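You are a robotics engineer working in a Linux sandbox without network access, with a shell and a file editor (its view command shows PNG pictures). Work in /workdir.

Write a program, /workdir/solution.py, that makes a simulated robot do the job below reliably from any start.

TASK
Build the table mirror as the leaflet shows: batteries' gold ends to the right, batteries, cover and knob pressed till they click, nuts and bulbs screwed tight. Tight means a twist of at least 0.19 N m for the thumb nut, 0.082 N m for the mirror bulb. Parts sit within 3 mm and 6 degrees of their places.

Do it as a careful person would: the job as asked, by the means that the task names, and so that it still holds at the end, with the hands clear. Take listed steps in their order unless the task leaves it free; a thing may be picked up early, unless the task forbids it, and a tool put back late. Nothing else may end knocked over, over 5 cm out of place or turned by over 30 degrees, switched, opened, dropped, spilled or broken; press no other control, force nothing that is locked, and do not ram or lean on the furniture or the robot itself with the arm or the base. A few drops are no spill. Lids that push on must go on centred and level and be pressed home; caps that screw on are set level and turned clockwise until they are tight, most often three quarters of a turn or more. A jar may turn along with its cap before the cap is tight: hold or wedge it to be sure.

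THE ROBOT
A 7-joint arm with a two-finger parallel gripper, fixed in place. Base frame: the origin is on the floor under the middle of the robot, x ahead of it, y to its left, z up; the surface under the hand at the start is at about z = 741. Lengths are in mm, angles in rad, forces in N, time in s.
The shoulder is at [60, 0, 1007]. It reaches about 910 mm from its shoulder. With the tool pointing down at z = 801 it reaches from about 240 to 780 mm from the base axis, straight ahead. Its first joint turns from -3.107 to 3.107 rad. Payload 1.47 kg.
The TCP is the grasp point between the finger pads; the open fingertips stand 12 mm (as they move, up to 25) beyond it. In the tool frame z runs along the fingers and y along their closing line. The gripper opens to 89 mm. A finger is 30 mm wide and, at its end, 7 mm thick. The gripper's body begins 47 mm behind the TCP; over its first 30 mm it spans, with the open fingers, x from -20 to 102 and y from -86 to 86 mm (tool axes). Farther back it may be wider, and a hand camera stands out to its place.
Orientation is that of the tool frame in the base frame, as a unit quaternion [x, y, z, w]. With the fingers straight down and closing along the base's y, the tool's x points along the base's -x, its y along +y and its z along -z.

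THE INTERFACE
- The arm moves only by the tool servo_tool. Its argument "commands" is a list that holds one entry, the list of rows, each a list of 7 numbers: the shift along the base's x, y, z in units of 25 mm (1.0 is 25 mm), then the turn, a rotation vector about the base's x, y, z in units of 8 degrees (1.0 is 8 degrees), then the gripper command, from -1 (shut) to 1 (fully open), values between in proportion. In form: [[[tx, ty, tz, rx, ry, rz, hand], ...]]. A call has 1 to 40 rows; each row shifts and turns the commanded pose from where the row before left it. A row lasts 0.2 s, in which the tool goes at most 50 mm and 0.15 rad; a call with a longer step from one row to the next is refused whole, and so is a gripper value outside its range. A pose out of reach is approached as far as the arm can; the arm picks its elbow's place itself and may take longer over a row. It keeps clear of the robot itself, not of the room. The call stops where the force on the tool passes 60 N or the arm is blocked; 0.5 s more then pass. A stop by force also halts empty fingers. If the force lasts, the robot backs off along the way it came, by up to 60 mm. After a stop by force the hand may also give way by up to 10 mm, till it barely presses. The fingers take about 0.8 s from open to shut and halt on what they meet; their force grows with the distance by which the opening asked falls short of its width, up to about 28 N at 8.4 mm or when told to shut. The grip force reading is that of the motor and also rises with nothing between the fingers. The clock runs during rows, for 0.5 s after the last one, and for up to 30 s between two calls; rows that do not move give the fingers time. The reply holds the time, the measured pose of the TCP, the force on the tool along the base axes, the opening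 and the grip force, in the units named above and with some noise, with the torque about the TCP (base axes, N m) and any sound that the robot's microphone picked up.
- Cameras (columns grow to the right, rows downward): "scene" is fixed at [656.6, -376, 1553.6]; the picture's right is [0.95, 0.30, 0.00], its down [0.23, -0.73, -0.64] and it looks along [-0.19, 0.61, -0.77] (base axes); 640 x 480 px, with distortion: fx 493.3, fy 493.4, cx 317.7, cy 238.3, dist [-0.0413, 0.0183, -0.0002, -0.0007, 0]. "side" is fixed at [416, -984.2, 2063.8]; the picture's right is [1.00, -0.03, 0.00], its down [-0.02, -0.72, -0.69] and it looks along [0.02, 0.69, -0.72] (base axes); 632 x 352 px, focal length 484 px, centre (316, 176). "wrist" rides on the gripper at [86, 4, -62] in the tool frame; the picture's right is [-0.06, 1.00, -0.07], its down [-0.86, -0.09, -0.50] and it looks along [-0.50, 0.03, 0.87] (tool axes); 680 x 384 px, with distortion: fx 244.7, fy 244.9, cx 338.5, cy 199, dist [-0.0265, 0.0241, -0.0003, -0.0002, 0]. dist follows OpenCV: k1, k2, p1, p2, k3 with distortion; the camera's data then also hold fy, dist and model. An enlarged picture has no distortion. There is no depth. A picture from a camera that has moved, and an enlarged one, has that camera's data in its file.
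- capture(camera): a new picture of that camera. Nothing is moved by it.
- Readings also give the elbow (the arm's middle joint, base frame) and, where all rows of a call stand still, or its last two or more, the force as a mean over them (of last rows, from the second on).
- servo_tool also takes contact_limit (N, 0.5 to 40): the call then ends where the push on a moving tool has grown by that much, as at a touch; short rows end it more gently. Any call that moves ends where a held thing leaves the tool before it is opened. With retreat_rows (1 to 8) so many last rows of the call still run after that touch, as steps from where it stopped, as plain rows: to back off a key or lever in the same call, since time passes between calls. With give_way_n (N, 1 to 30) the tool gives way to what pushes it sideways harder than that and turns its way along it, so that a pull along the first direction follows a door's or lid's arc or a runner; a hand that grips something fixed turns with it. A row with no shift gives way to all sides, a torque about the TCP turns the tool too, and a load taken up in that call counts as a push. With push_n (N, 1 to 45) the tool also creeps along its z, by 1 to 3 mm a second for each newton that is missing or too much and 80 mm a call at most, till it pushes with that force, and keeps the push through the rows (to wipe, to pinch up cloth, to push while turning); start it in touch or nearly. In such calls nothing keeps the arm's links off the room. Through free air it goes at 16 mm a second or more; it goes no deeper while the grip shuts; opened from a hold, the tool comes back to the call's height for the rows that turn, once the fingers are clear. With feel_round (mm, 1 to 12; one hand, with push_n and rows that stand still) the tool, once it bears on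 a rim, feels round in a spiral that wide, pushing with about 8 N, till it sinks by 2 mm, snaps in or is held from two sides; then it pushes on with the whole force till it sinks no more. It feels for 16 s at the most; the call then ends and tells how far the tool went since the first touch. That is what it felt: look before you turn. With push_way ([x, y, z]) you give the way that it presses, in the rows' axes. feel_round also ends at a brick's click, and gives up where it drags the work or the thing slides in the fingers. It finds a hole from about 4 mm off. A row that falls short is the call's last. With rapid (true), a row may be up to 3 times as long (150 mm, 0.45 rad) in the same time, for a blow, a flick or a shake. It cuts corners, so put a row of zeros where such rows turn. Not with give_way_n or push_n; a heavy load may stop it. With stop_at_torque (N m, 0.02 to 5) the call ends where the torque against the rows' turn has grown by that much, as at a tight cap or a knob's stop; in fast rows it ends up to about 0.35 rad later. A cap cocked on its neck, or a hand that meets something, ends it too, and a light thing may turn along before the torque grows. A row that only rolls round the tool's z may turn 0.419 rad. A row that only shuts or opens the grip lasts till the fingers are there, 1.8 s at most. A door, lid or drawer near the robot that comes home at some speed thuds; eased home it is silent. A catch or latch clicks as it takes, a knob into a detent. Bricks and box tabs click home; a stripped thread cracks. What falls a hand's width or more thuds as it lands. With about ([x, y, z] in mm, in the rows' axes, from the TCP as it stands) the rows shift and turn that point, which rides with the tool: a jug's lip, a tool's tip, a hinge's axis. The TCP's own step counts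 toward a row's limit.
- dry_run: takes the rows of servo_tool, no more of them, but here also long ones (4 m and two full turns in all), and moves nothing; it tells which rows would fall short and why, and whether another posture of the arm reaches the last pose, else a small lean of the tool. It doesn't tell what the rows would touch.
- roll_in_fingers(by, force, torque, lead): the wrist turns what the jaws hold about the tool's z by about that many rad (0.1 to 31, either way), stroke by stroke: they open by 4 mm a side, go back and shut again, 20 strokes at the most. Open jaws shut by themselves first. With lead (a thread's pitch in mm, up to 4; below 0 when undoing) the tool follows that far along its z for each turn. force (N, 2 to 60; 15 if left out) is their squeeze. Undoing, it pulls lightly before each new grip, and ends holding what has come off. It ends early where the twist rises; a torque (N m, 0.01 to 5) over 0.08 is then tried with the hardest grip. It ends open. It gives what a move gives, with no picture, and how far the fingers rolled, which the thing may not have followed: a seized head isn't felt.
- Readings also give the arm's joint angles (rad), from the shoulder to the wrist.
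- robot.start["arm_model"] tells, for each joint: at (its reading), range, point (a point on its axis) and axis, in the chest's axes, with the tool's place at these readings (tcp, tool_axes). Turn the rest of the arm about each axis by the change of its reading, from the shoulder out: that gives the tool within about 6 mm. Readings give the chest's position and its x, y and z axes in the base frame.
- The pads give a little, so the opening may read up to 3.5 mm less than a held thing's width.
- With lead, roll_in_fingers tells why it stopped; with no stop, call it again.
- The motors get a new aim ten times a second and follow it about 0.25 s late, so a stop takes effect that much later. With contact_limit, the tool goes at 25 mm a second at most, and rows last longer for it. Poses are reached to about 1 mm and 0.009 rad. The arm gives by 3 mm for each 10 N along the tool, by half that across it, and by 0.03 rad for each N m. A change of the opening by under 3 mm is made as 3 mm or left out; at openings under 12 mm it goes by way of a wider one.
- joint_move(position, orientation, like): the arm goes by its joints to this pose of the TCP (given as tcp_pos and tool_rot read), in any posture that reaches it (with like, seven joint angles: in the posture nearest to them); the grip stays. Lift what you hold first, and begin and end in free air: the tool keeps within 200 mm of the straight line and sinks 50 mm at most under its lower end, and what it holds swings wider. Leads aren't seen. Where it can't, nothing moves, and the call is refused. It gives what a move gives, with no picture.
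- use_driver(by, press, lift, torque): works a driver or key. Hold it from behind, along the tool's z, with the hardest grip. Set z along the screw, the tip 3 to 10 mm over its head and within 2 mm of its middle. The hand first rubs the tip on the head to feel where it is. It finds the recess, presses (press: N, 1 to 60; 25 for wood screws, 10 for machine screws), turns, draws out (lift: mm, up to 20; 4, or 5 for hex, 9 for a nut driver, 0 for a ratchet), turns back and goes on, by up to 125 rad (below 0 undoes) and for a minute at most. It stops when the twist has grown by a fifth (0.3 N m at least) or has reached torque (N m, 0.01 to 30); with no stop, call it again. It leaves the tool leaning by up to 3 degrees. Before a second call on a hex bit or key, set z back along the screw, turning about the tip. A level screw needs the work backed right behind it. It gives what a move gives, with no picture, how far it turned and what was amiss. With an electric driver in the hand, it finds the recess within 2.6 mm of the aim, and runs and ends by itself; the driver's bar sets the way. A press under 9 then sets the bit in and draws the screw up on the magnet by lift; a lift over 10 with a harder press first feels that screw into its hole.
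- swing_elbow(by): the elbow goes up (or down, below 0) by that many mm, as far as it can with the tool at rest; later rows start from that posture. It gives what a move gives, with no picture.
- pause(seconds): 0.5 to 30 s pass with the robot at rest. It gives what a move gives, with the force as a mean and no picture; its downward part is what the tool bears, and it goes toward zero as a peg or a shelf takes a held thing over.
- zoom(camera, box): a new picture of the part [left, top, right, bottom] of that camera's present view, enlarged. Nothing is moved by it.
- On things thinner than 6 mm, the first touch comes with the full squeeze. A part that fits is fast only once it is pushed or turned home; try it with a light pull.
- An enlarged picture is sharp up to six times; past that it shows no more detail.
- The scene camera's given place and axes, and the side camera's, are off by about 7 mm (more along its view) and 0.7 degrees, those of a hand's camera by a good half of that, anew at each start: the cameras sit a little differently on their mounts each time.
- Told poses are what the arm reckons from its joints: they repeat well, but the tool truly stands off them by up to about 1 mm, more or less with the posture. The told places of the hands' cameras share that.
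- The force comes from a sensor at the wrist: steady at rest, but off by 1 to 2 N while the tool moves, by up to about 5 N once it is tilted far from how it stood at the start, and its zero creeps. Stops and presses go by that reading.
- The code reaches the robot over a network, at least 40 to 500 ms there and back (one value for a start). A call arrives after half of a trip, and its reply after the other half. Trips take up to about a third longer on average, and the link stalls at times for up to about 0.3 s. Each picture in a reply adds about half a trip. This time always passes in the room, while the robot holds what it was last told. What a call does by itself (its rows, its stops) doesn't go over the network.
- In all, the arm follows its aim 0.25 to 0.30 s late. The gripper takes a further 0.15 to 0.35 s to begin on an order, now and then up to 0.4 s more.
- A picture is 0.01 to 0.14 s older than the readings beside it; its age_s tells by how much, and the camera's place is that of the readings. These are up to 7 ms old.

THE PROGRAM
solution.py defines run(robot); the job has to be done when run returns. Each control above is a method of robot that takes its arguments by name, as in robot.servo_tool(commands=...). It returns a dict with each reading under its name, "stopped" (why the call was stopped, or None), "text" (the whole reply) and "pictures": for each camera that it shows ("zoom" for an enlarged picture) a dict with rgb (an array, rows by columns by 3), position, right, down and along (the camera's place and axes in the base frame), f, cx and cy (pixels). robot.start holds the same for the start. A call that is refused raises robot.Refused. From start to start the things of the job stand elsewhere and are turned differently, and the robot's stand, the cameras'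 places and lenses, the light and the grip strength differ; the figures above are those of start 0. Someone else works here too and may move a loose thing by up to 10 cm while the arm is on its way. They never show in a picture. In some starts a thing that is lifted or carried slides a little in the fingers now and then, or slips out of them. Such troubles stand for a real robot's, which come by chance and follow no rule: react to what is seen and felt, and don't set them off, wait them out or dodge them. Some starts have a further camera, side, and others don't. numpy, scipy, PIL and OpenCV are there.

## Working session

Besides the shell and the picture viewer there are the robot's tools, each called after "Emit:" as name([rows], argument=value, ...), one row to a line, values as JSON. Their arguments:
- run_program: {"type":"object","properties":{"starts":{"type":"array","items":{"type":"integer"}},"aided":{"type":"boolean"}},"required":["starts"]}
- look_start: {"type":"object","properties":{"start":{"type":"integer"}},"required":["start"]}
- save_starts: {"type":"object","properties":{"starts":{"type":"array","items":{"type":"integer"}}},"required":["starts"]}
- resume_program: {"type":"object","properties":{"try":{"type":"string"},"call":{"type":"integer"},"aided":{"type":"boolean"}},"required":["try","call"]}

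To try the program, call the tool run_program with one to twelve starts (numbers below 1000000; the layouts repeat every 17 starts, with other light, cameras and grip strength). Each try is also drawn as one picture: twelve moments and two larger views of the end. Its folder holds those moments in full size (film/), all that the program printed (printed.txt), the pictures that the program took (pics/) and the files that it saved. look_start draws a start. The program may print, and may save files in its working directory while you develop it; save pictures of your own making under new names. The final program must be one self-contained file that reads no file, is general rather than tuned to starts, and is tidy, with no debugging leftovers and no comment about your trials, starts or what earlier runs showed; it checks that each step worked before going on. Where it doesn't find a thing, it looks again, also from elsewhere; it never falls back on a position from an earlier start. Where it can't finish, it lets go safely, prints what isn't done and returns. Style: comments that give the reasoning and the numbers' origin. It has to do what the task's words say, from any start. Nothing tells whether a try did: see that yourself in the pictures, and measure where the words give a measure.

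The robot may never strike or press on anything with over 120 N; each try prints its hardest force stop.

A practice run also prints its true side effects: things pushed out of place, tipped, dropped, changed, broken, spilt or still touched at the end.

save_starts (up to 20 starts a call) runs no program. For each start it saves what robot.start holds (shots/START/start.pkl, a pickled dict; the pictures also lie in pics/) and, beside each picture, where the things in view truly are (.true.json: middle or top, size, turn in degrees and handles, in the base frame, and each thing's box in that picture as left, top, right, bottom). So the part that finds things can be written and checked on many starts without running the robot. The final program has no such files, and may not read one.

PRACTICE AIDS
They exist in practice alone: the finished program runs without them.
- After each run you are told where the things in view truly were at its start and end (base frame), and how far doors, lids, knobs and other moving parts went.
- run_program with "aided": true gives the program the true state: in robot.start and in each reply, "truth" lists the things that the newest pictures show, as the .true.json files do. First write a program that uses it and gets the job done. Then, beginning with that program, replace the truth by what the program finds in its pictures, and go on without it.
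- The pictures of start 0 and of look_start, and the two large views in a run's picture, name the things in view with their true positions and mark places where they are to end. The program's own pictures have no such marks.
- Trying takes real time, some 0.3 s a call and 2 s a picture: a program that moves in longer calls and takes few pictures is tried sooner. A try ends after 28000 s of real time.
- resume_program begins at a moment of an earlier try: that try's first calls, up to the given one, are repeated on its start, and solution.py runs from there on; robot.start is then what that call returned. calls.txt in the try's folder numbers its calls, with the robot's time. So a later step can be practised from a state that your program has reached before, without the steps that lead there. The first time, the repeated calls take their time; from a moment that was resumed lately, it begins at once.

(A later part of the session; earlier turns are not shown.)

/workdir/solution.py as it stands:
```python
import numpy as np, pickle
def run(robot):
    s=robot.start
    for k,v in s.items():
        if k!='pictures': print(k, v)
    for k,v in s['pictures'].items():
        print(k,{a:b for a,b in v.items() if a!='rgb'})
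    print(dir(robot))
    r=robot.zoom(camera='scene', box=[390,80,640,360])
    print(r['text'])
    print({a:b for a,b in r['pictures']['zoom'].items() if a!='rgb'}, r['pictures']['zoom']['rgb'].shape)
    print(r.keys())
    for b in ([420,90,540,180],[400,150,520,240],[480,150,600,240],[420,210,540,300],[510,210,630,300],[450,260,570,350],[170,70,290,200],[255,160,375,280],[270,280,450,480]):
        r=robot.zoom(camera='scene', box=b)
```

View /workdir/tmp/a.png

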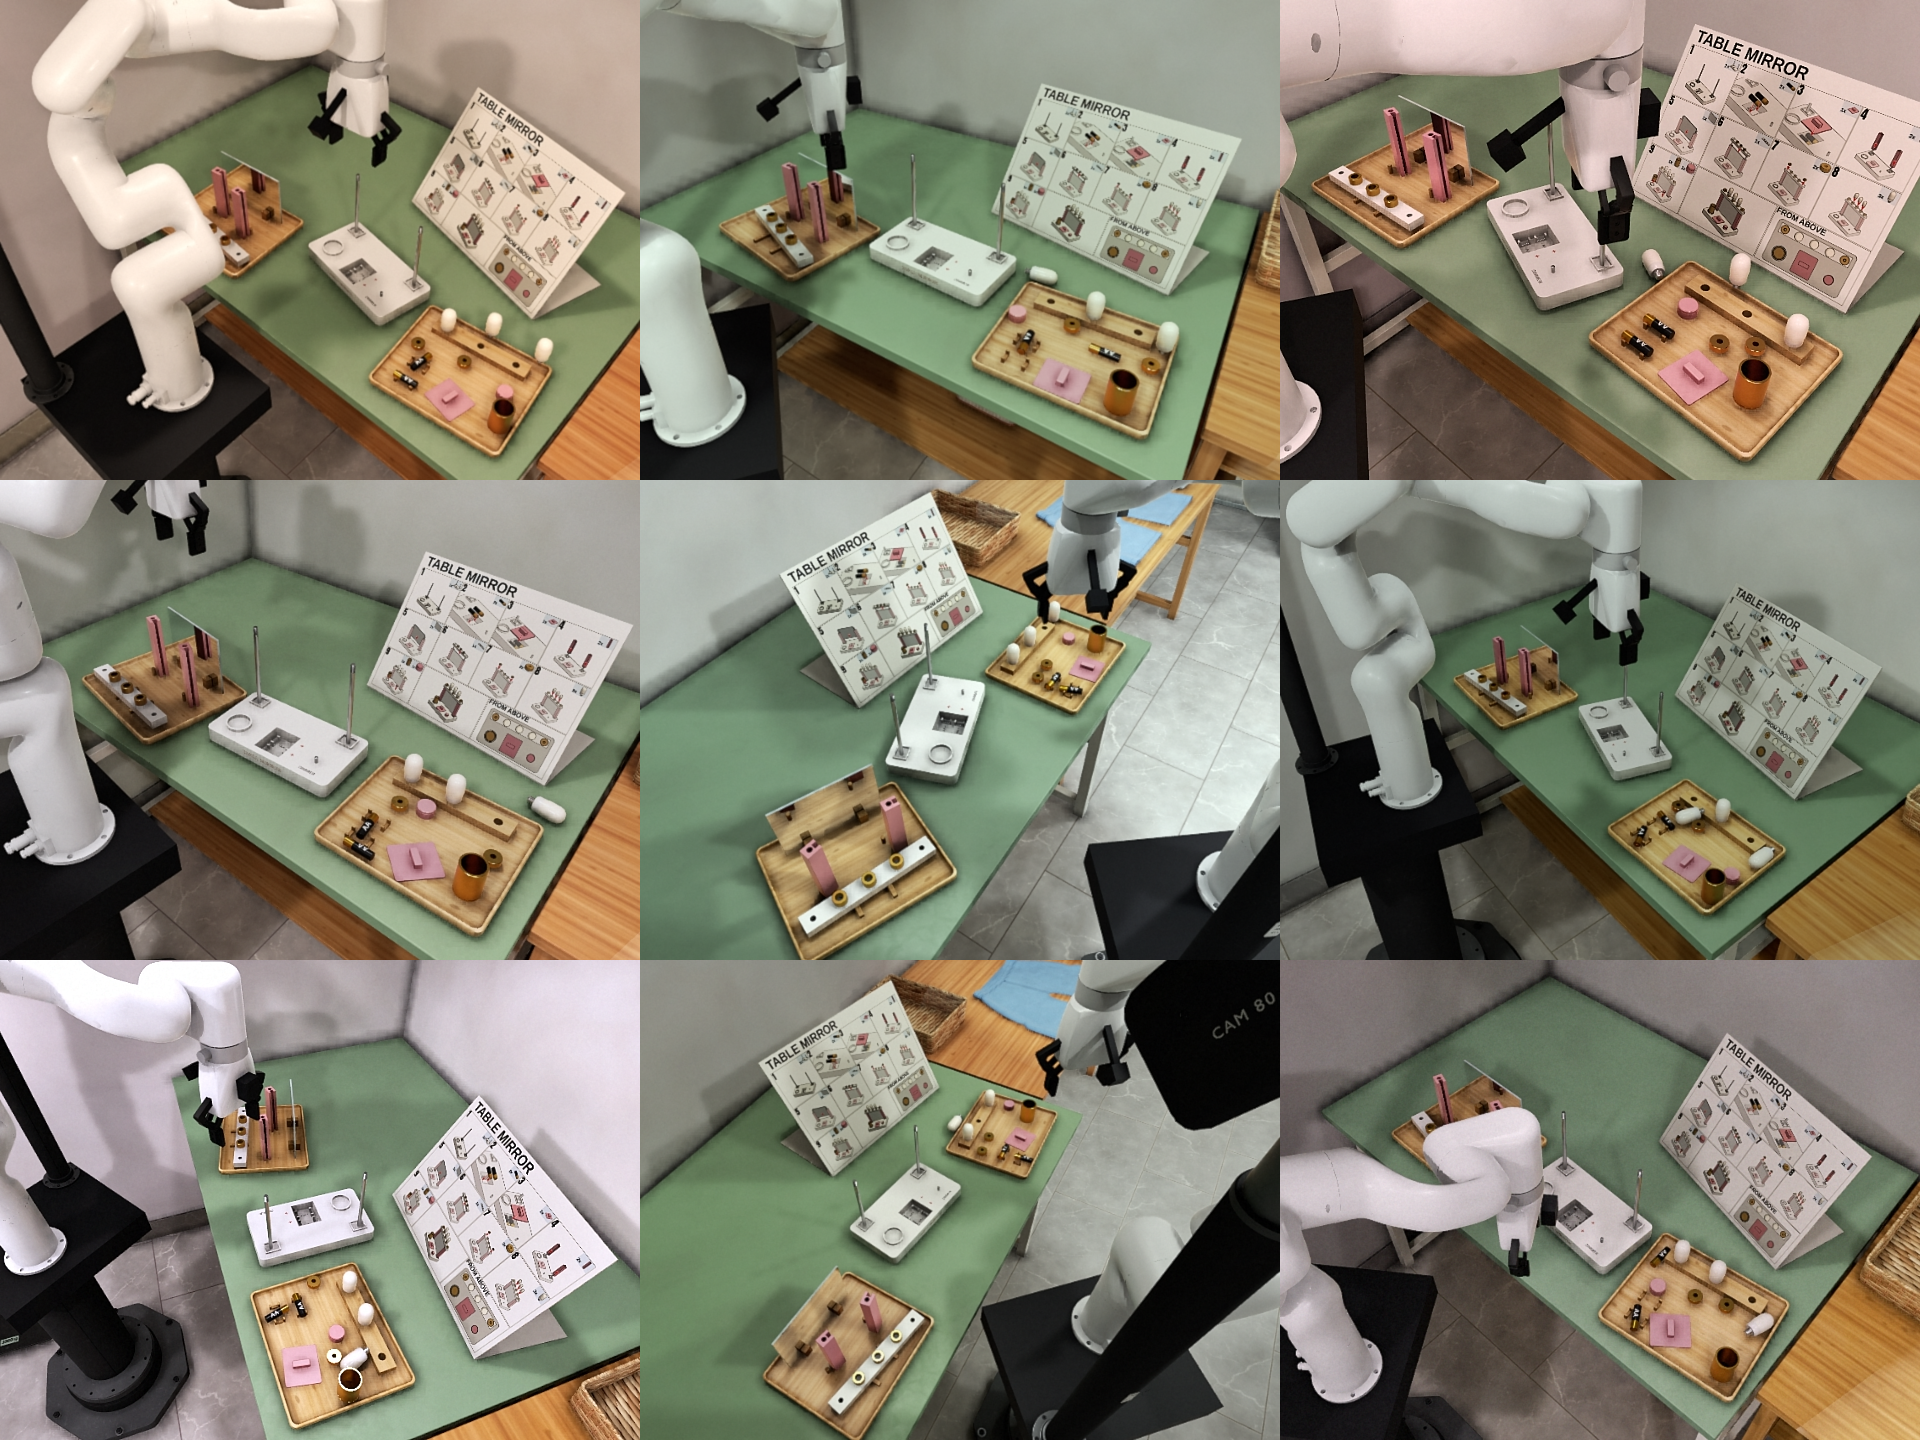

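```bash
cd /workdir; cat > tools/explib.py <<'EOF'
import numpy as np, time, pickle
from scipy.spatial.transform import Rotation as Rot
def down(yaw):
    # tool x (camera side) points along heading yaw
    x=np.array([np.cos(yaw),np.sin(yaw),0]); z=np.array([0,0,-1.]); return np.c_[x,np.cross(z,x),z]
class A:
    def __init__(s,robot):
        s.r=robot; s.last=robot.start; s.g=1.0; s.log=[]
    @property
    def p(s): return np.array(s.last['tcp_pos'])
    @property
    def R(s): return Rot.from_quat(s.last['tool_rot']).as_matrix()
    def rows(s,rows,**k):
        r=s.r.servo_tool(commands=[[list(map(float,x)) for x in rows]],**k); s.last=r; return r
    def go(s,p,R=None,g=None,v=30,w=0.12,**k):
        if g is not None: s.g=g
        R=s.R if R is None else R
        d=np.array(p)-s.p; rv=Rot.from_matrix(R@s.R.T).as_rotvec()
        n=int(max(1,np.ceil(np.linalg.norm(d)/v),np.ceil(np.linalg.norm(rv)/w)))
        rows=[list(d/n/25)+list(rv/n/np.radians(8))+[s.g]]*n
        while rows:
            r=s.rows(rows[:40],**k); rows=rows[40:]
            if r['stopped']: break
        return r
EOF
cat tools/explib.py > solution.py; cat >> solution.py <<'EOF'
def run(robot):
    a=A(robot)
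    t0=time.time()
    r=a.go([430,250,1050],down(np.radians(210)))
    print(r['text']); print(r.keys(), type(r['pictures']), list(r['pictures'].keys()), time.time()-t0)
    for i in range(3):
        r=a.rows([[0,0,0,0,0,0,1]]); print(r['t'],r['tcp_pos'],r['tool_rot'],r['ft_force'],r['ft_torque'],time.time()-t0)
    for i in range(5):
        r=a.rows([[0.2/25,0,0,0,0,0,1]]); print(r['t'],r['tcp_pos'],r['tool_rot'],r['ft_force'],r['ft_torque'],time.time()-t0)
    r=robot.capture(camera='wrist'); print(r['text'],r.keys(),{k:v for k,v in r['pictures']['wrist'].items() if k!='rgb'},time.time()-t0)
    r=robot.zoom(camera='wrist',box=[200,100,480,260]); print(r['text'],r['pictures']['zoom']['rgb'].shape,{k:v for k,v in r['pictures']['zoom'].items() if k!='rgb'},time.time()-t0)
    r=robot.zoom(camera='wrist',box=[240,100,440,300]); print(r['text'],r['pictures']['zoom']['rgb'].shape,{k:v for k,v in r['pictures']['zoom'].items() if k!='rgb'},time.time()-t0)
    r=robot.zoom(camera='wrist',box=[0,0,680,384]); print(r['text'],r['pictures']['zoom']['rgb'].shape,{k:v for k,v in r['pictures']['zoom'].items() if k!='rgb'},time.time()-t0)
    for g in (0.5,0,-0.5,-0.8,-1,1):
        r=a.rows([[0,0,0,0,0,0,g]]); print(g,r['t'],r['width'],r['gripper_force'],r['tcp_pos'],time.time()-t0)
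        robot.capture(camera='wrist')
    r=robot.dry_run(commands=[[[30,0,0,0,0,0,1]]]); print(r)
    r=robot.dry_run(commands=[[[1,0,0,0,0,0,1]]]); print(r)
    r=robot.dry_run(commands=[[[0,0,0,0,0,20,1]]]); print(r)
    r=robot.joint_move(position=[430,250,1050],orientation=list(Rot.from_matrix(down(0.5)).as_quat()),like=[0.5,0,0,1.8,0,1.3,0]); print(r['text'],time.time()-t0)
    r=robot.pause(seconds=10); print(r['text'],time.time()-t0)
    for p in ([300,400,1050],[500,-200,1050],[700,0,1050],[430,250,1050]):
        r=a.go(p); print(p,r['t'],r['tcp_pos'],r['tool_rot'],r['joint angles'],r['ft_force'],time.time()-t0)
        r=a.rows([[0,0,0,0,0,0,1]]); print(r['t'],r['tcp_pos'],r['tool_rot'],r['ft_force'],r['ft_torque'],time.time()-t0)
EOF
```

```text
(no output)
```

Emit:
run_program(starts=[0])

```text
start 0: the program ran to its end; ended at 49 s after 38 calls; force stops 0; side effects: none; picture: runs/003_start0/film.png
truly, at the start (base frame, mm): table mirror base middle [430.0, 304.0, 832.0], turned -53.0 degrees; grooved pillar middle [130.0, 511.0, 807.0], turned -56.0 degrees; grooved pillar middle [181.0, 430.0, 807.0], turned -34.0 degrees; mirror pane middle [206.0, 534.0, 804.0], turned 133.0 degrees; light bar middle [109.0, 436.0, 767.0], turned 125.0 degrees; brush cup middle [643.0, -75.0, 772.0], turned 48.0 degrees; battery middle [539.0, 30.0, 756.0], turned 138.0 degrees; battery middle [506.0, -11.0, 752.0], turned 51.0 degrees; battery cover middle [576.0, -31.0, 752.0], turned -140.0 degrees; thumb nut middle [558.0, 81.0, 752.0], turned 104.0 degrees; thumb nut middle [600.0, 47.0, 752.0], turned -142.0 degrees; mirror bulb middle [605.0, 103.0, 778.0], turned 74.0 degrees; mirror bulb middle [671.0, 112.0, 754.0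], turned -132.0 degrees; mirror bulb middle [710.0, 9.0, 778.0], turned 150.0 degrees; dimmer knob middle [697.0, -45.0, 754.0], turned 176.0 degrees; table mirror leaflet middle [788.0, 339.0, 874.0], turned -54.0 degrees
truly, at the end (base frame, mm): table mirror base middle [430.0, 304.0, 832.0], turned -53.0 degrees; grooved pillar middle [130.0, 511.0, 807.0], turned -56.0 degrees; grooved pillar middle [181.0, 430.0, 807.0], turned -34.0 degrees; mirror pane middle [206.0, 534.0, 804.0], turned 133.0 degrees; light bar middle [109.0, 436.0, 767.0], turned 125.0 degrees; brush cup middle [643.0, -75.0, 772.0], turned 48.0 degrees; battery middle [539.0, 30.0, 756.0], turned 138.0 degrees; battery middle [506.0, -11.0, 752.0], turned 51.0 degrees; battery cover middle [576.0, -31.0, 752.0], turned -140.0 degrees; thumb nut middle [558.0, 81.0, 752.0], turned 104.0 degrees; thumb nut middle [600.0, 47.0, 752.0], turned -142.0 degrees; mirror bulb middle [605.0, 103.0, 778.0], turned 74.0 degrees; mirror bulb middle [671.0, 112.0, 754.0], turned -132.0 degrees; mirror bulb middle [710.0, 9.0, 778.0], turned 150.0 degrees; dimmer knob middle [697.0, -45.0, 754.0], turned 176.0 degrees; table mirror leaflet middle [788.0, 339.0, 874.0], turned -54.0 degrees
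rt': 'row 1 (row 1: joint 1 at its end (1 is at the shoulder); short by 533.0 mm and 0.0 rad; no clear posture reaches the last pose from here)', 'pictures': {}}
{'stopped': None, 'text': 'every row is in reach', 'every row is in reach': '', 'pictures': {}}
{'stopped': None, 'text': 'would fall short: row 1 (row 1: joint 1, 7 at its end (1 is at the shoulder); short by 2.0 mm and 1.815 rad; another posture of the arm reaches the last pose)', 'would fall short': 'row 1 (row 1: joint 1, 7 at its end (1 is at the shoulder); short by 2.0 mm and 1.815 rad; another posture of the arm reaches the last pose)', 'pictures': {}}
t: 22.4
tcp_pos: [430.0, 250.4, 1050.4]
tool_rot: [0.969, 0.248, 0.002, -0.001]
ft_force: [-0.2, -0.2, 0.2]
ft_torque: [0.04, -0.04, 0.0]
width: 88.8
gripper_force: 0.0
joint angles: [0.531, -0.113, 0.061, 1.929, 0.007, 1.325, 0.089]
elbow: [73.8, 11.9, 1304.0]
chest position: [0.0, 0.1, 1007.1]
chest axes: [[1.0, 0.0, 0.0], [0.0, 1.0, 0.0], [0.0, 0.0, 1.0]] 18.829713821411133
t: 33.0
tcp_pos: [430.0, 250.4, 1050.3]
tool_rot: [0.969, 0.248, 0.002, -0.001]
ft_force: [-0.2, -0.2, 0.2]
mean force: [-0.21, -0.27, 0.2]
ft_torque: [0.02, -0.03, 0.0]
width: 88.8
gripper_force: 0.1
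joint angles: [0.531, -0.113, 0.061, 1.929, 0.007, 1.325, 0.087]
elbow: [75.1, 12.1, 1304.0]
chest position: [0.0, 0.1, 1007.1]
chest axes: [[1.0, 0.0, 0.0], [0.0, 1.0, 0.0], [0.0, 0.0, 1.0]] 25.581358671188354
[300, 400, 1050] 35.0 [298.7, 400.6, 1050.4] [0.969, 0.248, 0.002, 0.0] [0.712, -0.051, 0.316, 1.855, 0.012, 1.332, 0.522] [0.1, -0.2, 0.0] 27.155998945236206
35.8 [298.9, 400.2, 1050.1] [0.969, 0.248, 0.002, -0.001] [0.1, -0.3, 0.3] [0.06, 0.01, 0.01] 27.694114208221436
[500, -200, 1050] 40.8 [499.2, -200.4, 1049.8] [0.969, 0.248, 0.001, -0.002] [0.276, 0.016, -0.71, 1.789, 0.014, 1.342, -0.941] [0.1, 0.1, 0.1] 30.807920455932617
41.6 [499.4, -199.7, 1049.5] [0.969, 0.248, 0.0, -0.001] [0.0, -0.1, 0.2] [0.01, -0.01, -0.01] 31.60511350631714
[700, 0, 1050] 44.3 [700.3, -0.4, 1051.3] [0.969, 0.248, 0.001, 0.0] [0.222, 0.728, -0.483, 0.813, 0.316, 1.655, -0.625] [-0.1, 0.1, 0.4] 33.31567573547363
45.1 [700.1, -0.2, 1051.2] [0.969, 0.248, 0.001, 0.0] [0.1, -0.2, 0.2] [0.03, 0.01, 0.0] 33.86894607543945
[430, 250, 1050] 48.4 [429.8, 249.2, 1049.7] [0.969, 0.248, 0.002, 0.001] [0.925, -0.124, -0.309, 1.932, -0.04, 1.323, 0.126] [-0.2, 0.0, 0.2] 35.959128856658936
49.2 [430.2, 249.3, 1049.9] [0.969, 0.248, 0.002, 0.0] [0.0, -0.2, 0.3] [0.02, -0.01, 0.0] 36.74375796318054
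```

```bash
cd /workdir; cat runs/003*/printed.txt; ls runs/003*/pics
```

```text
t: 1.6
tcp_pos: [429.4, 250.6, 1050.1]
tool_rot: [-0.259, 0.966, 0.001, 0.001]
ft_force: [0.0, 0.1, 0.0]
ft_torque: [-0.02, 0.0, 0.0]
width: 88.8
gripper_force: 0.1
joint angles: [0.723, -0.115, -0.12, 1.929, -0.014, 1.325, -3.058]
elbow: [77.9, 6.9, 1304.1]
joints allow a turn about the tool's z of: [6.109, 0.0]
chest position: [0.0, 0.1, 1007.1]
chest axes: [[1.0, 0.0, 0.0], [0.0, 1.0, 0.0], [0.0, 0.0, 1.0]]
dict_keys(['stopped', 'text', 't', 'tcp_pos', 'tool_rot', 'ft_force', 'ft_torque', 'width', 'gripper_force', 'joint angles', 'elbow', "joints allow a turn about the tool's z of", 'chest position', 'chest axes', 'pictures']) <class 'dict'> [] 1.0380587577819824
2.4 [429.7, 250.8, 1050.4] [-0.258, 0.966, 0.0, 0.001] [0.1, 0.0, 0.1] [0.0, 0.01, 0.0] 1.5556721687316895
3.2 [429.7, 250.8, 1050.4] [-0.258, 0.966, 0.0, 0.001] [0.1, -0.1, 0.0] [0.01, 0.01, 0.0] 2.0412840843200684
4.1 [429.7, 250.8, 1050.4] [-0.258, 0.966, 0.0, 0.001] [0.0, 0.0, 0.1] [-0.01, 0.0, 0.0] 2.494178295135498
4.9 [429.7, 250.8, 1050.4] [-0.258, 0.966, 0.0, 0.001] [0.1, 0.0, 0.1] [0.0, 0.01, 0.0] 2.980943202972412
5.9 [429.7, 250.8, 1050.4] [-0.258, 0.966, 0.0, 0.001] [0.0, 0.0, 0.1] [0.0, -0.01, 0.0] 3.5379879474639893
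6.7 [431.1, 249.7, 1050.3] [-0.258, 0.966, 0.0, 0.002] [0.0, 0.1, 0.1] [-0.03, -0.01, 0.0] 4.313481569290161
7.5 [430.9, 249.8, 1050.3] [-0.258, 0.966, 0.0, 0.002] [0.1, 0.1, 0.1] [-0.02, 0.01, 0.0] 4.846970081329346
8.3 [430.9, 249.8, 1050.3] [-0.258, 0.966, 0.0, 0.002] [0.1, 0.2, 0.1] [-0.03, 0.0, 0.0] 5.362581014633179
taken dict_keys(['stopped', 'text', 'taken', 'pictures']) {'position': array([ 355.4,  210.8, 1111.3]), 'right': array([-0.446 ,  0.892 ,  0.0743]), 'down': array([0.7912, 0.3541, 0.4985]), 'along': array([ 0.4183,  0.2812, -0.8637]), 'f': 244.7, 'cx': 338.5, 'cy': 199.0, 'fy': 244.9, 'dist': array([-0.0265,  0.0241, -0.0003, -0.0002,  0.    ]), 'model': 'radial', 'age_s': 0.03} 5.874763250350952
2.39 times; it has an f, cx and cy of its own (385, 680, 3) {'position': array([ 355.4,  210.8, 1111.3]), 'right': array([-0.446 ,  0.892 ,  0.0743]), 'down': array([0.7912, 0.3541, 0.4985]), 'along': array([ 0.4183,  0.2812, -0.8638]), 'f': 584.8, 'cx': 336.1, 'cy': 238.0, 'age_s': 0.04} 6.24443244934082
1.91 times; it has an f, cx and cy of its own (385, 680, 3) {'position': array([ 355.4,  210.8, 1111.3]), 'right': array([-0.446 ,  0.892 ,  0.0743]), 'down': array([0.7912, 0.3541, 0.4985]), 'along': array([ 0.4183,  0.2812, -0.8638]), 'f': 468.2, 'cx': 336.9, 'cy': 190.3, 'age_s': 0.05} 6.592408657073975
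1.00 times; it has an f, cx and cy of its own (385, 680, 3) {'position': array([ 355.4,  210.8, 1111.3]), 'right': array([-0.446 ,  0.892 ,  0.0743]), 'down': array([0.7913, 0.3541, 0.4985]), 'along': array([ 0.4183,  0.2811, -0.8638]), 'f': 243.7, 'cx': 338.5, 'cy': 199.2, 'age_s': 0.036} 6.974665880203247
0.5 10.0 66.9 0.1 [430.9, 249.8, 1050.3] 7.696866512298584
0 11.6 44.0 0.0 [430.9, 249.8, 1050.3] 9.000030040740967
-0.5 13.1 22.1 0.1 [430.9, 249.8, 1050.3] 10.468497037887573
-0.8 14.4 8.0 0.0 [430.9, 249.8, 1050.3] 11.684952020645142
-1 15.8 0.0 22.1 [431.0, 249.8, 1050.3] 13.075791835784912
1 17.7 88.8 0.0 [430.9, 249.8, 1050.3] 14.726333618164062
{'stopped': None, 'text': 'would fall short: row 1 (row 1: joint 1 at its end (1 is at the shoulder); short by 533.0 mm and 0.0 rad; no clear posture reaches the last pose from here)', 'would fall short': 'row 1 (row 1: joint 1 at its end (1 is at the shoulder); short by 533.0 mm and 0.0 rad; no clear posture reaches the last pose from here)', 'pictures': {}}
{'stopped': None, 'text': 'every row is in reach', 'every row is in reach': '', 'pictures': {}}
{'stopped': None, 'text': 'would fall short: row 1 (row 1: joint 1, 7 at its end (1 is at the shoulder); short by 2.0 mm and 1.815 rad; another posture of the arm reaches the last pose)', 'would fall short': 'row 1 (row 1: joint 1, 7 at its end (1 is at the shoulder); short by 2.0 mm and 1.815 rad; another posture of the arm reaches the last pose)', 'pictures': {}}
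t: 22.4
tcp_pos: [430.0, 250.4, 1050.4]
tool_rot: [0.969, 0.248, 0.002, -0.001]
ft_force: [-0.2, -0.2, 0.2]
ft_torque: [0.04, -0.04, 0.0]
width: 88.8
gripper_force: 0.0
joint angles: [0.531, -0.113, 0.061, 1.929, 0.007, 1.325, 0.089]
elbow: [73.8, 11.9, 1304.0]
chest position: [0.0, 0.1, 1007.1]
chest axes: [[1.0, 0.0, 0.0], [0.0, 1.0, 0.0], [0.0, 0.0, 1.0]] 18.829713821411133
t: 33.0
tcp_pos: [430.0, 250.4, 1050.3]
tool_rot: [0.969, 0.248, 0.002, -0.001]
ft_force: [-0.2, -0.2, 0.2]
mean force: [-0.21, -0.27, 0.2]
ft_torque: [0.02, -0.03, 0.0]
width: 88.8
gripper_force: 0.1
joint angles: [0.531, -0.113, 0.061, 1.929, 0.007, 1.325, 0.087]
elbow: [75.1, 12.1, 1304.0]
chest position: [0.0, 0.1, 1007.1]
chest axes: [[1.0, 0.0, 0.0], [0.0, 1.0, 0.0], [0.0, 0.0, 1.0]] 25.581358671188354
[300, 400, 1050] 35.0 [298.7, 400.6, 1050.4] [0.969, 0.248, 0.002, 0.0] [0.712, -0.051, 0.316, 1.855, 0.012, 1.332, 0.522] [0.1, -0.2, 0.0] 27.155998945236206
35.8 [298.9, 400.2, 1050.1] [0.969, 0.248, 0.002, -0.001] [0.1, -0.3, 0.3] [0.06, 0.01, 0.01] 27.694114208221436
[500, -200, 1050] 40.8 [499.2, -200.4, 1049.8] [0.969, 0.248, 0.001, -0.002] [0.276, 0.016, -0.71, 1.789, 0.014, 1.342, -0.941] [0.1, 0.1, 0.1] 30.807920455932617
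41.6 [499.4, -199.7, 1049.5] [0.969, 0.248, 0.0, -0.001] [0.0, -0.1, 0.2] [0.01, -0.01, -0.01] 31.60511350631714
[700, 0, 1050] 44.3 [700.3, -0.4, 1051.3] [0.969, 0.248, 0.001, 0.0] [0.222, 0.728, -0.483, 0.813, 0.316, 1.655, -0.625] [-0.1, 0.1, 0.4] 33.31567573547363
45.1 [700.1, -0.2, 1051.2] [0.969, 0.248, 0.001, 0.0] [0.1, -0.2, 0.2] [0.03, 0.01, 0.0] 33.86894607543945
[430, 250, 1050] 48.4 [429.8, 249.2, 1049.7] [0.969, 0.248, 0.002, 0.001] [0.925, -0.124, -0.309, 1.932, -0.04, 1.323, 0.126] [-0.2, 0.0, 0.2] 35.959128856658936
49.2 [430.2, 249.3, 1049.9] [0.969, 0.248, 0.002, 0.0] [0.0, -0.2, 0.3] [0.02, -0.01, 0.0] 36.74375796318054
000_scene.json
000_scene.png
000_side.json
000_side.png
000_wrist.json
000_wrist.png
011_wrist.json
011_wrist.png
012_zoom.json
012_zoom.png
013_zoom.json
013_zoom.png
014_zoom.json
014_zoom.png
016_wrist.json
016_wrist.png
019_wrist.json
019_wrist.png
021_wrist.json
021_wrist.png
023_wrist.json
023_wrist.png
025_wrist.json
025_wrist.png
028_wrist.json
028_wrist.png
```

```bash
cd /workdir; cat >> tools/explib.py <<'EOF'
import cv2
def wrap(a): return (a+np.pi)%(2*np.pi)-np.pi
class B(A):
    def __init__(s,robot):
        super().__init__(robot)
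        w=robot.start['pictures'].get('wrist') or robot.capture(camera='wrist')['pictures']['wrist']
        s.w=w; s.cR=s.R.T@np.c_[w['right'],w['down'],w['along']]; s.cp=s.R.T@(w['position']-s.p); s.shots=[]
    def zoom(s,c,rad,tag=''):
        q=(s.R@s.cR).T@(np.array(c,float)-s.p-s.R@s.cp); w=s.w
        u=w['f']*q[0]/q[2]+w['cx']; v=w['f']*q[1]/q[2]+w['cy']; h=w['f']*rad/q[2]
        box=[max(0,u-h*1.77),max(0,v-h),min(680,u+h*1.77),min(384,v+h)]
        try: z=s.r.zoom(camera='wrist',box=[float(b) for b in box])['pictures']['zoom']
        except s.r.Refused as e: print('refused',tag,box,e); return
        z=dict(z); z['rgb']=cv2.imencode('.png',z['rgb'])[1]
        s.shots.append(dict(tag=tag,pic=z,p=s.p,R=s.R,q=s.last['joint angles'],width=s.last['width']))
    def jm(s,p,R):
        az=np.arctan2(p[1],p[0]-60); yaw=np.arctan2(R[1,0],R[0,0])
        s.last=s.r.joint_move(position=list(map(float,p)),orientation=list(Rot.from_matrix(R).as_quat()),like=[az,0,0,1.8,0,1.3,float(np.clip(wrap(az-yaw),-3,3))])
    def view(s,c,q7,z,ang=0.3):
        az=np.arctan2(c[1],c[0]-60); yaw=az-q7; R=down(yaw)
        p=np.array([c[0],c[1],z])+R[:,0]*((z+62-c[2])*np.tan(ang)-86)
        s.jm(p,R)
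EOF
cat tools/explib.py > solution.py; cat >> solution.py <<'EOF'
def run(robot):
    a=B(robot); t0=time.time()
    T=robot.start['truth']
    get=lambda n:[t for t in T if t['name'].endswith(n)]
    b=get('base')[0]; z0=b['foot_top_z'][0]; s=b['size'][0]/260
    Rb=Rot.from_euler('z',b['yaw'],degrees=True).as_matrix(); ob=np.array(b['centre'][:2]+[z0])
    L=lambda *v: ob+Rb@np.array(v)*s
    for q7 in (-2.4,-0.8,0.8,2.4):
        a.view(L(0,0,30),q7,z0+265)
        a.zoom(L(0,0,60),170,'base'); a.zoom(L(0,-26,25),45,'well'); a.zoom(L(100,44,30),30,'sock'); a.zoom(L(-100,44,185),22,'tip'); a.zoom(L(85,-30,35),30,'shaft'); a.zoom(L(-85,-30,35),35,'ring')
    c=np.mean([t['centre'] for t in get('pillar')],0)
    for q7 in (2.4,0.8,-0.8,-2.4):
        a.view(c,q7,z0+265)
        a.zoom(c,150,'trayL')
        for t in get('pillar'): a.zoom(t['centre'],55,'pillar'); a.zoom(t['centre'][:2]+[t['foot_top_z'][1]],22,'ptop')
        a.zoom(get('pane')[0]['centre'],100,'pane'); a.zoom(get('bar')[0]['centre'],110,'bar');a.zoom(get('bar')[0]['centre'],35,'barmid')
    c=np.mean([t['centre'] for t in get('nut')+get('cover')],0)
    for q7 in (-2.6,-1.5,1.5,2.6):
        a.view(c,q7,z0+265 if abs(q7)>2 and q7<0 else z0+200)
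        a.zoom(c,150,'trayR')
        for n in ('battery','cover','nut','bulb','knob','cup'):
            for t in get(n): a.zoom(t['centre'],max(t['size'])*0.7,n)
    print(time.time()-t0, a.last['t'])
    pickle.dump(dict(shots=a.shots,truth=T),open('shots.pkl','wb'))
    a.jm(L(0,0,0)+[0,0,300],down(2.0))
    cmd=L(0,0,0)+[0,0,300]; rng=np.random.default_rng(0)
    print('jm',(a.p-cmd).round(1))
    for m in (0.3,0.3,0.3,0.6,0.6,0.6,1,1,1,2,2,2,3,3,3,5,5,5,10,10,10,30,30):
        d=rng.normal(size=3); d*=m/np.linalg.norm(d); p0=a.p
        a.rows([list(d/25)+[0,0,0,1]]); cmd=cmd+d
        print(m,d.round(1),'moved',(a.p-p0).round(1),'err',(a.p-cmd).round(1),a.last['joint angles'])
EOF
```

```text
(no output)
```

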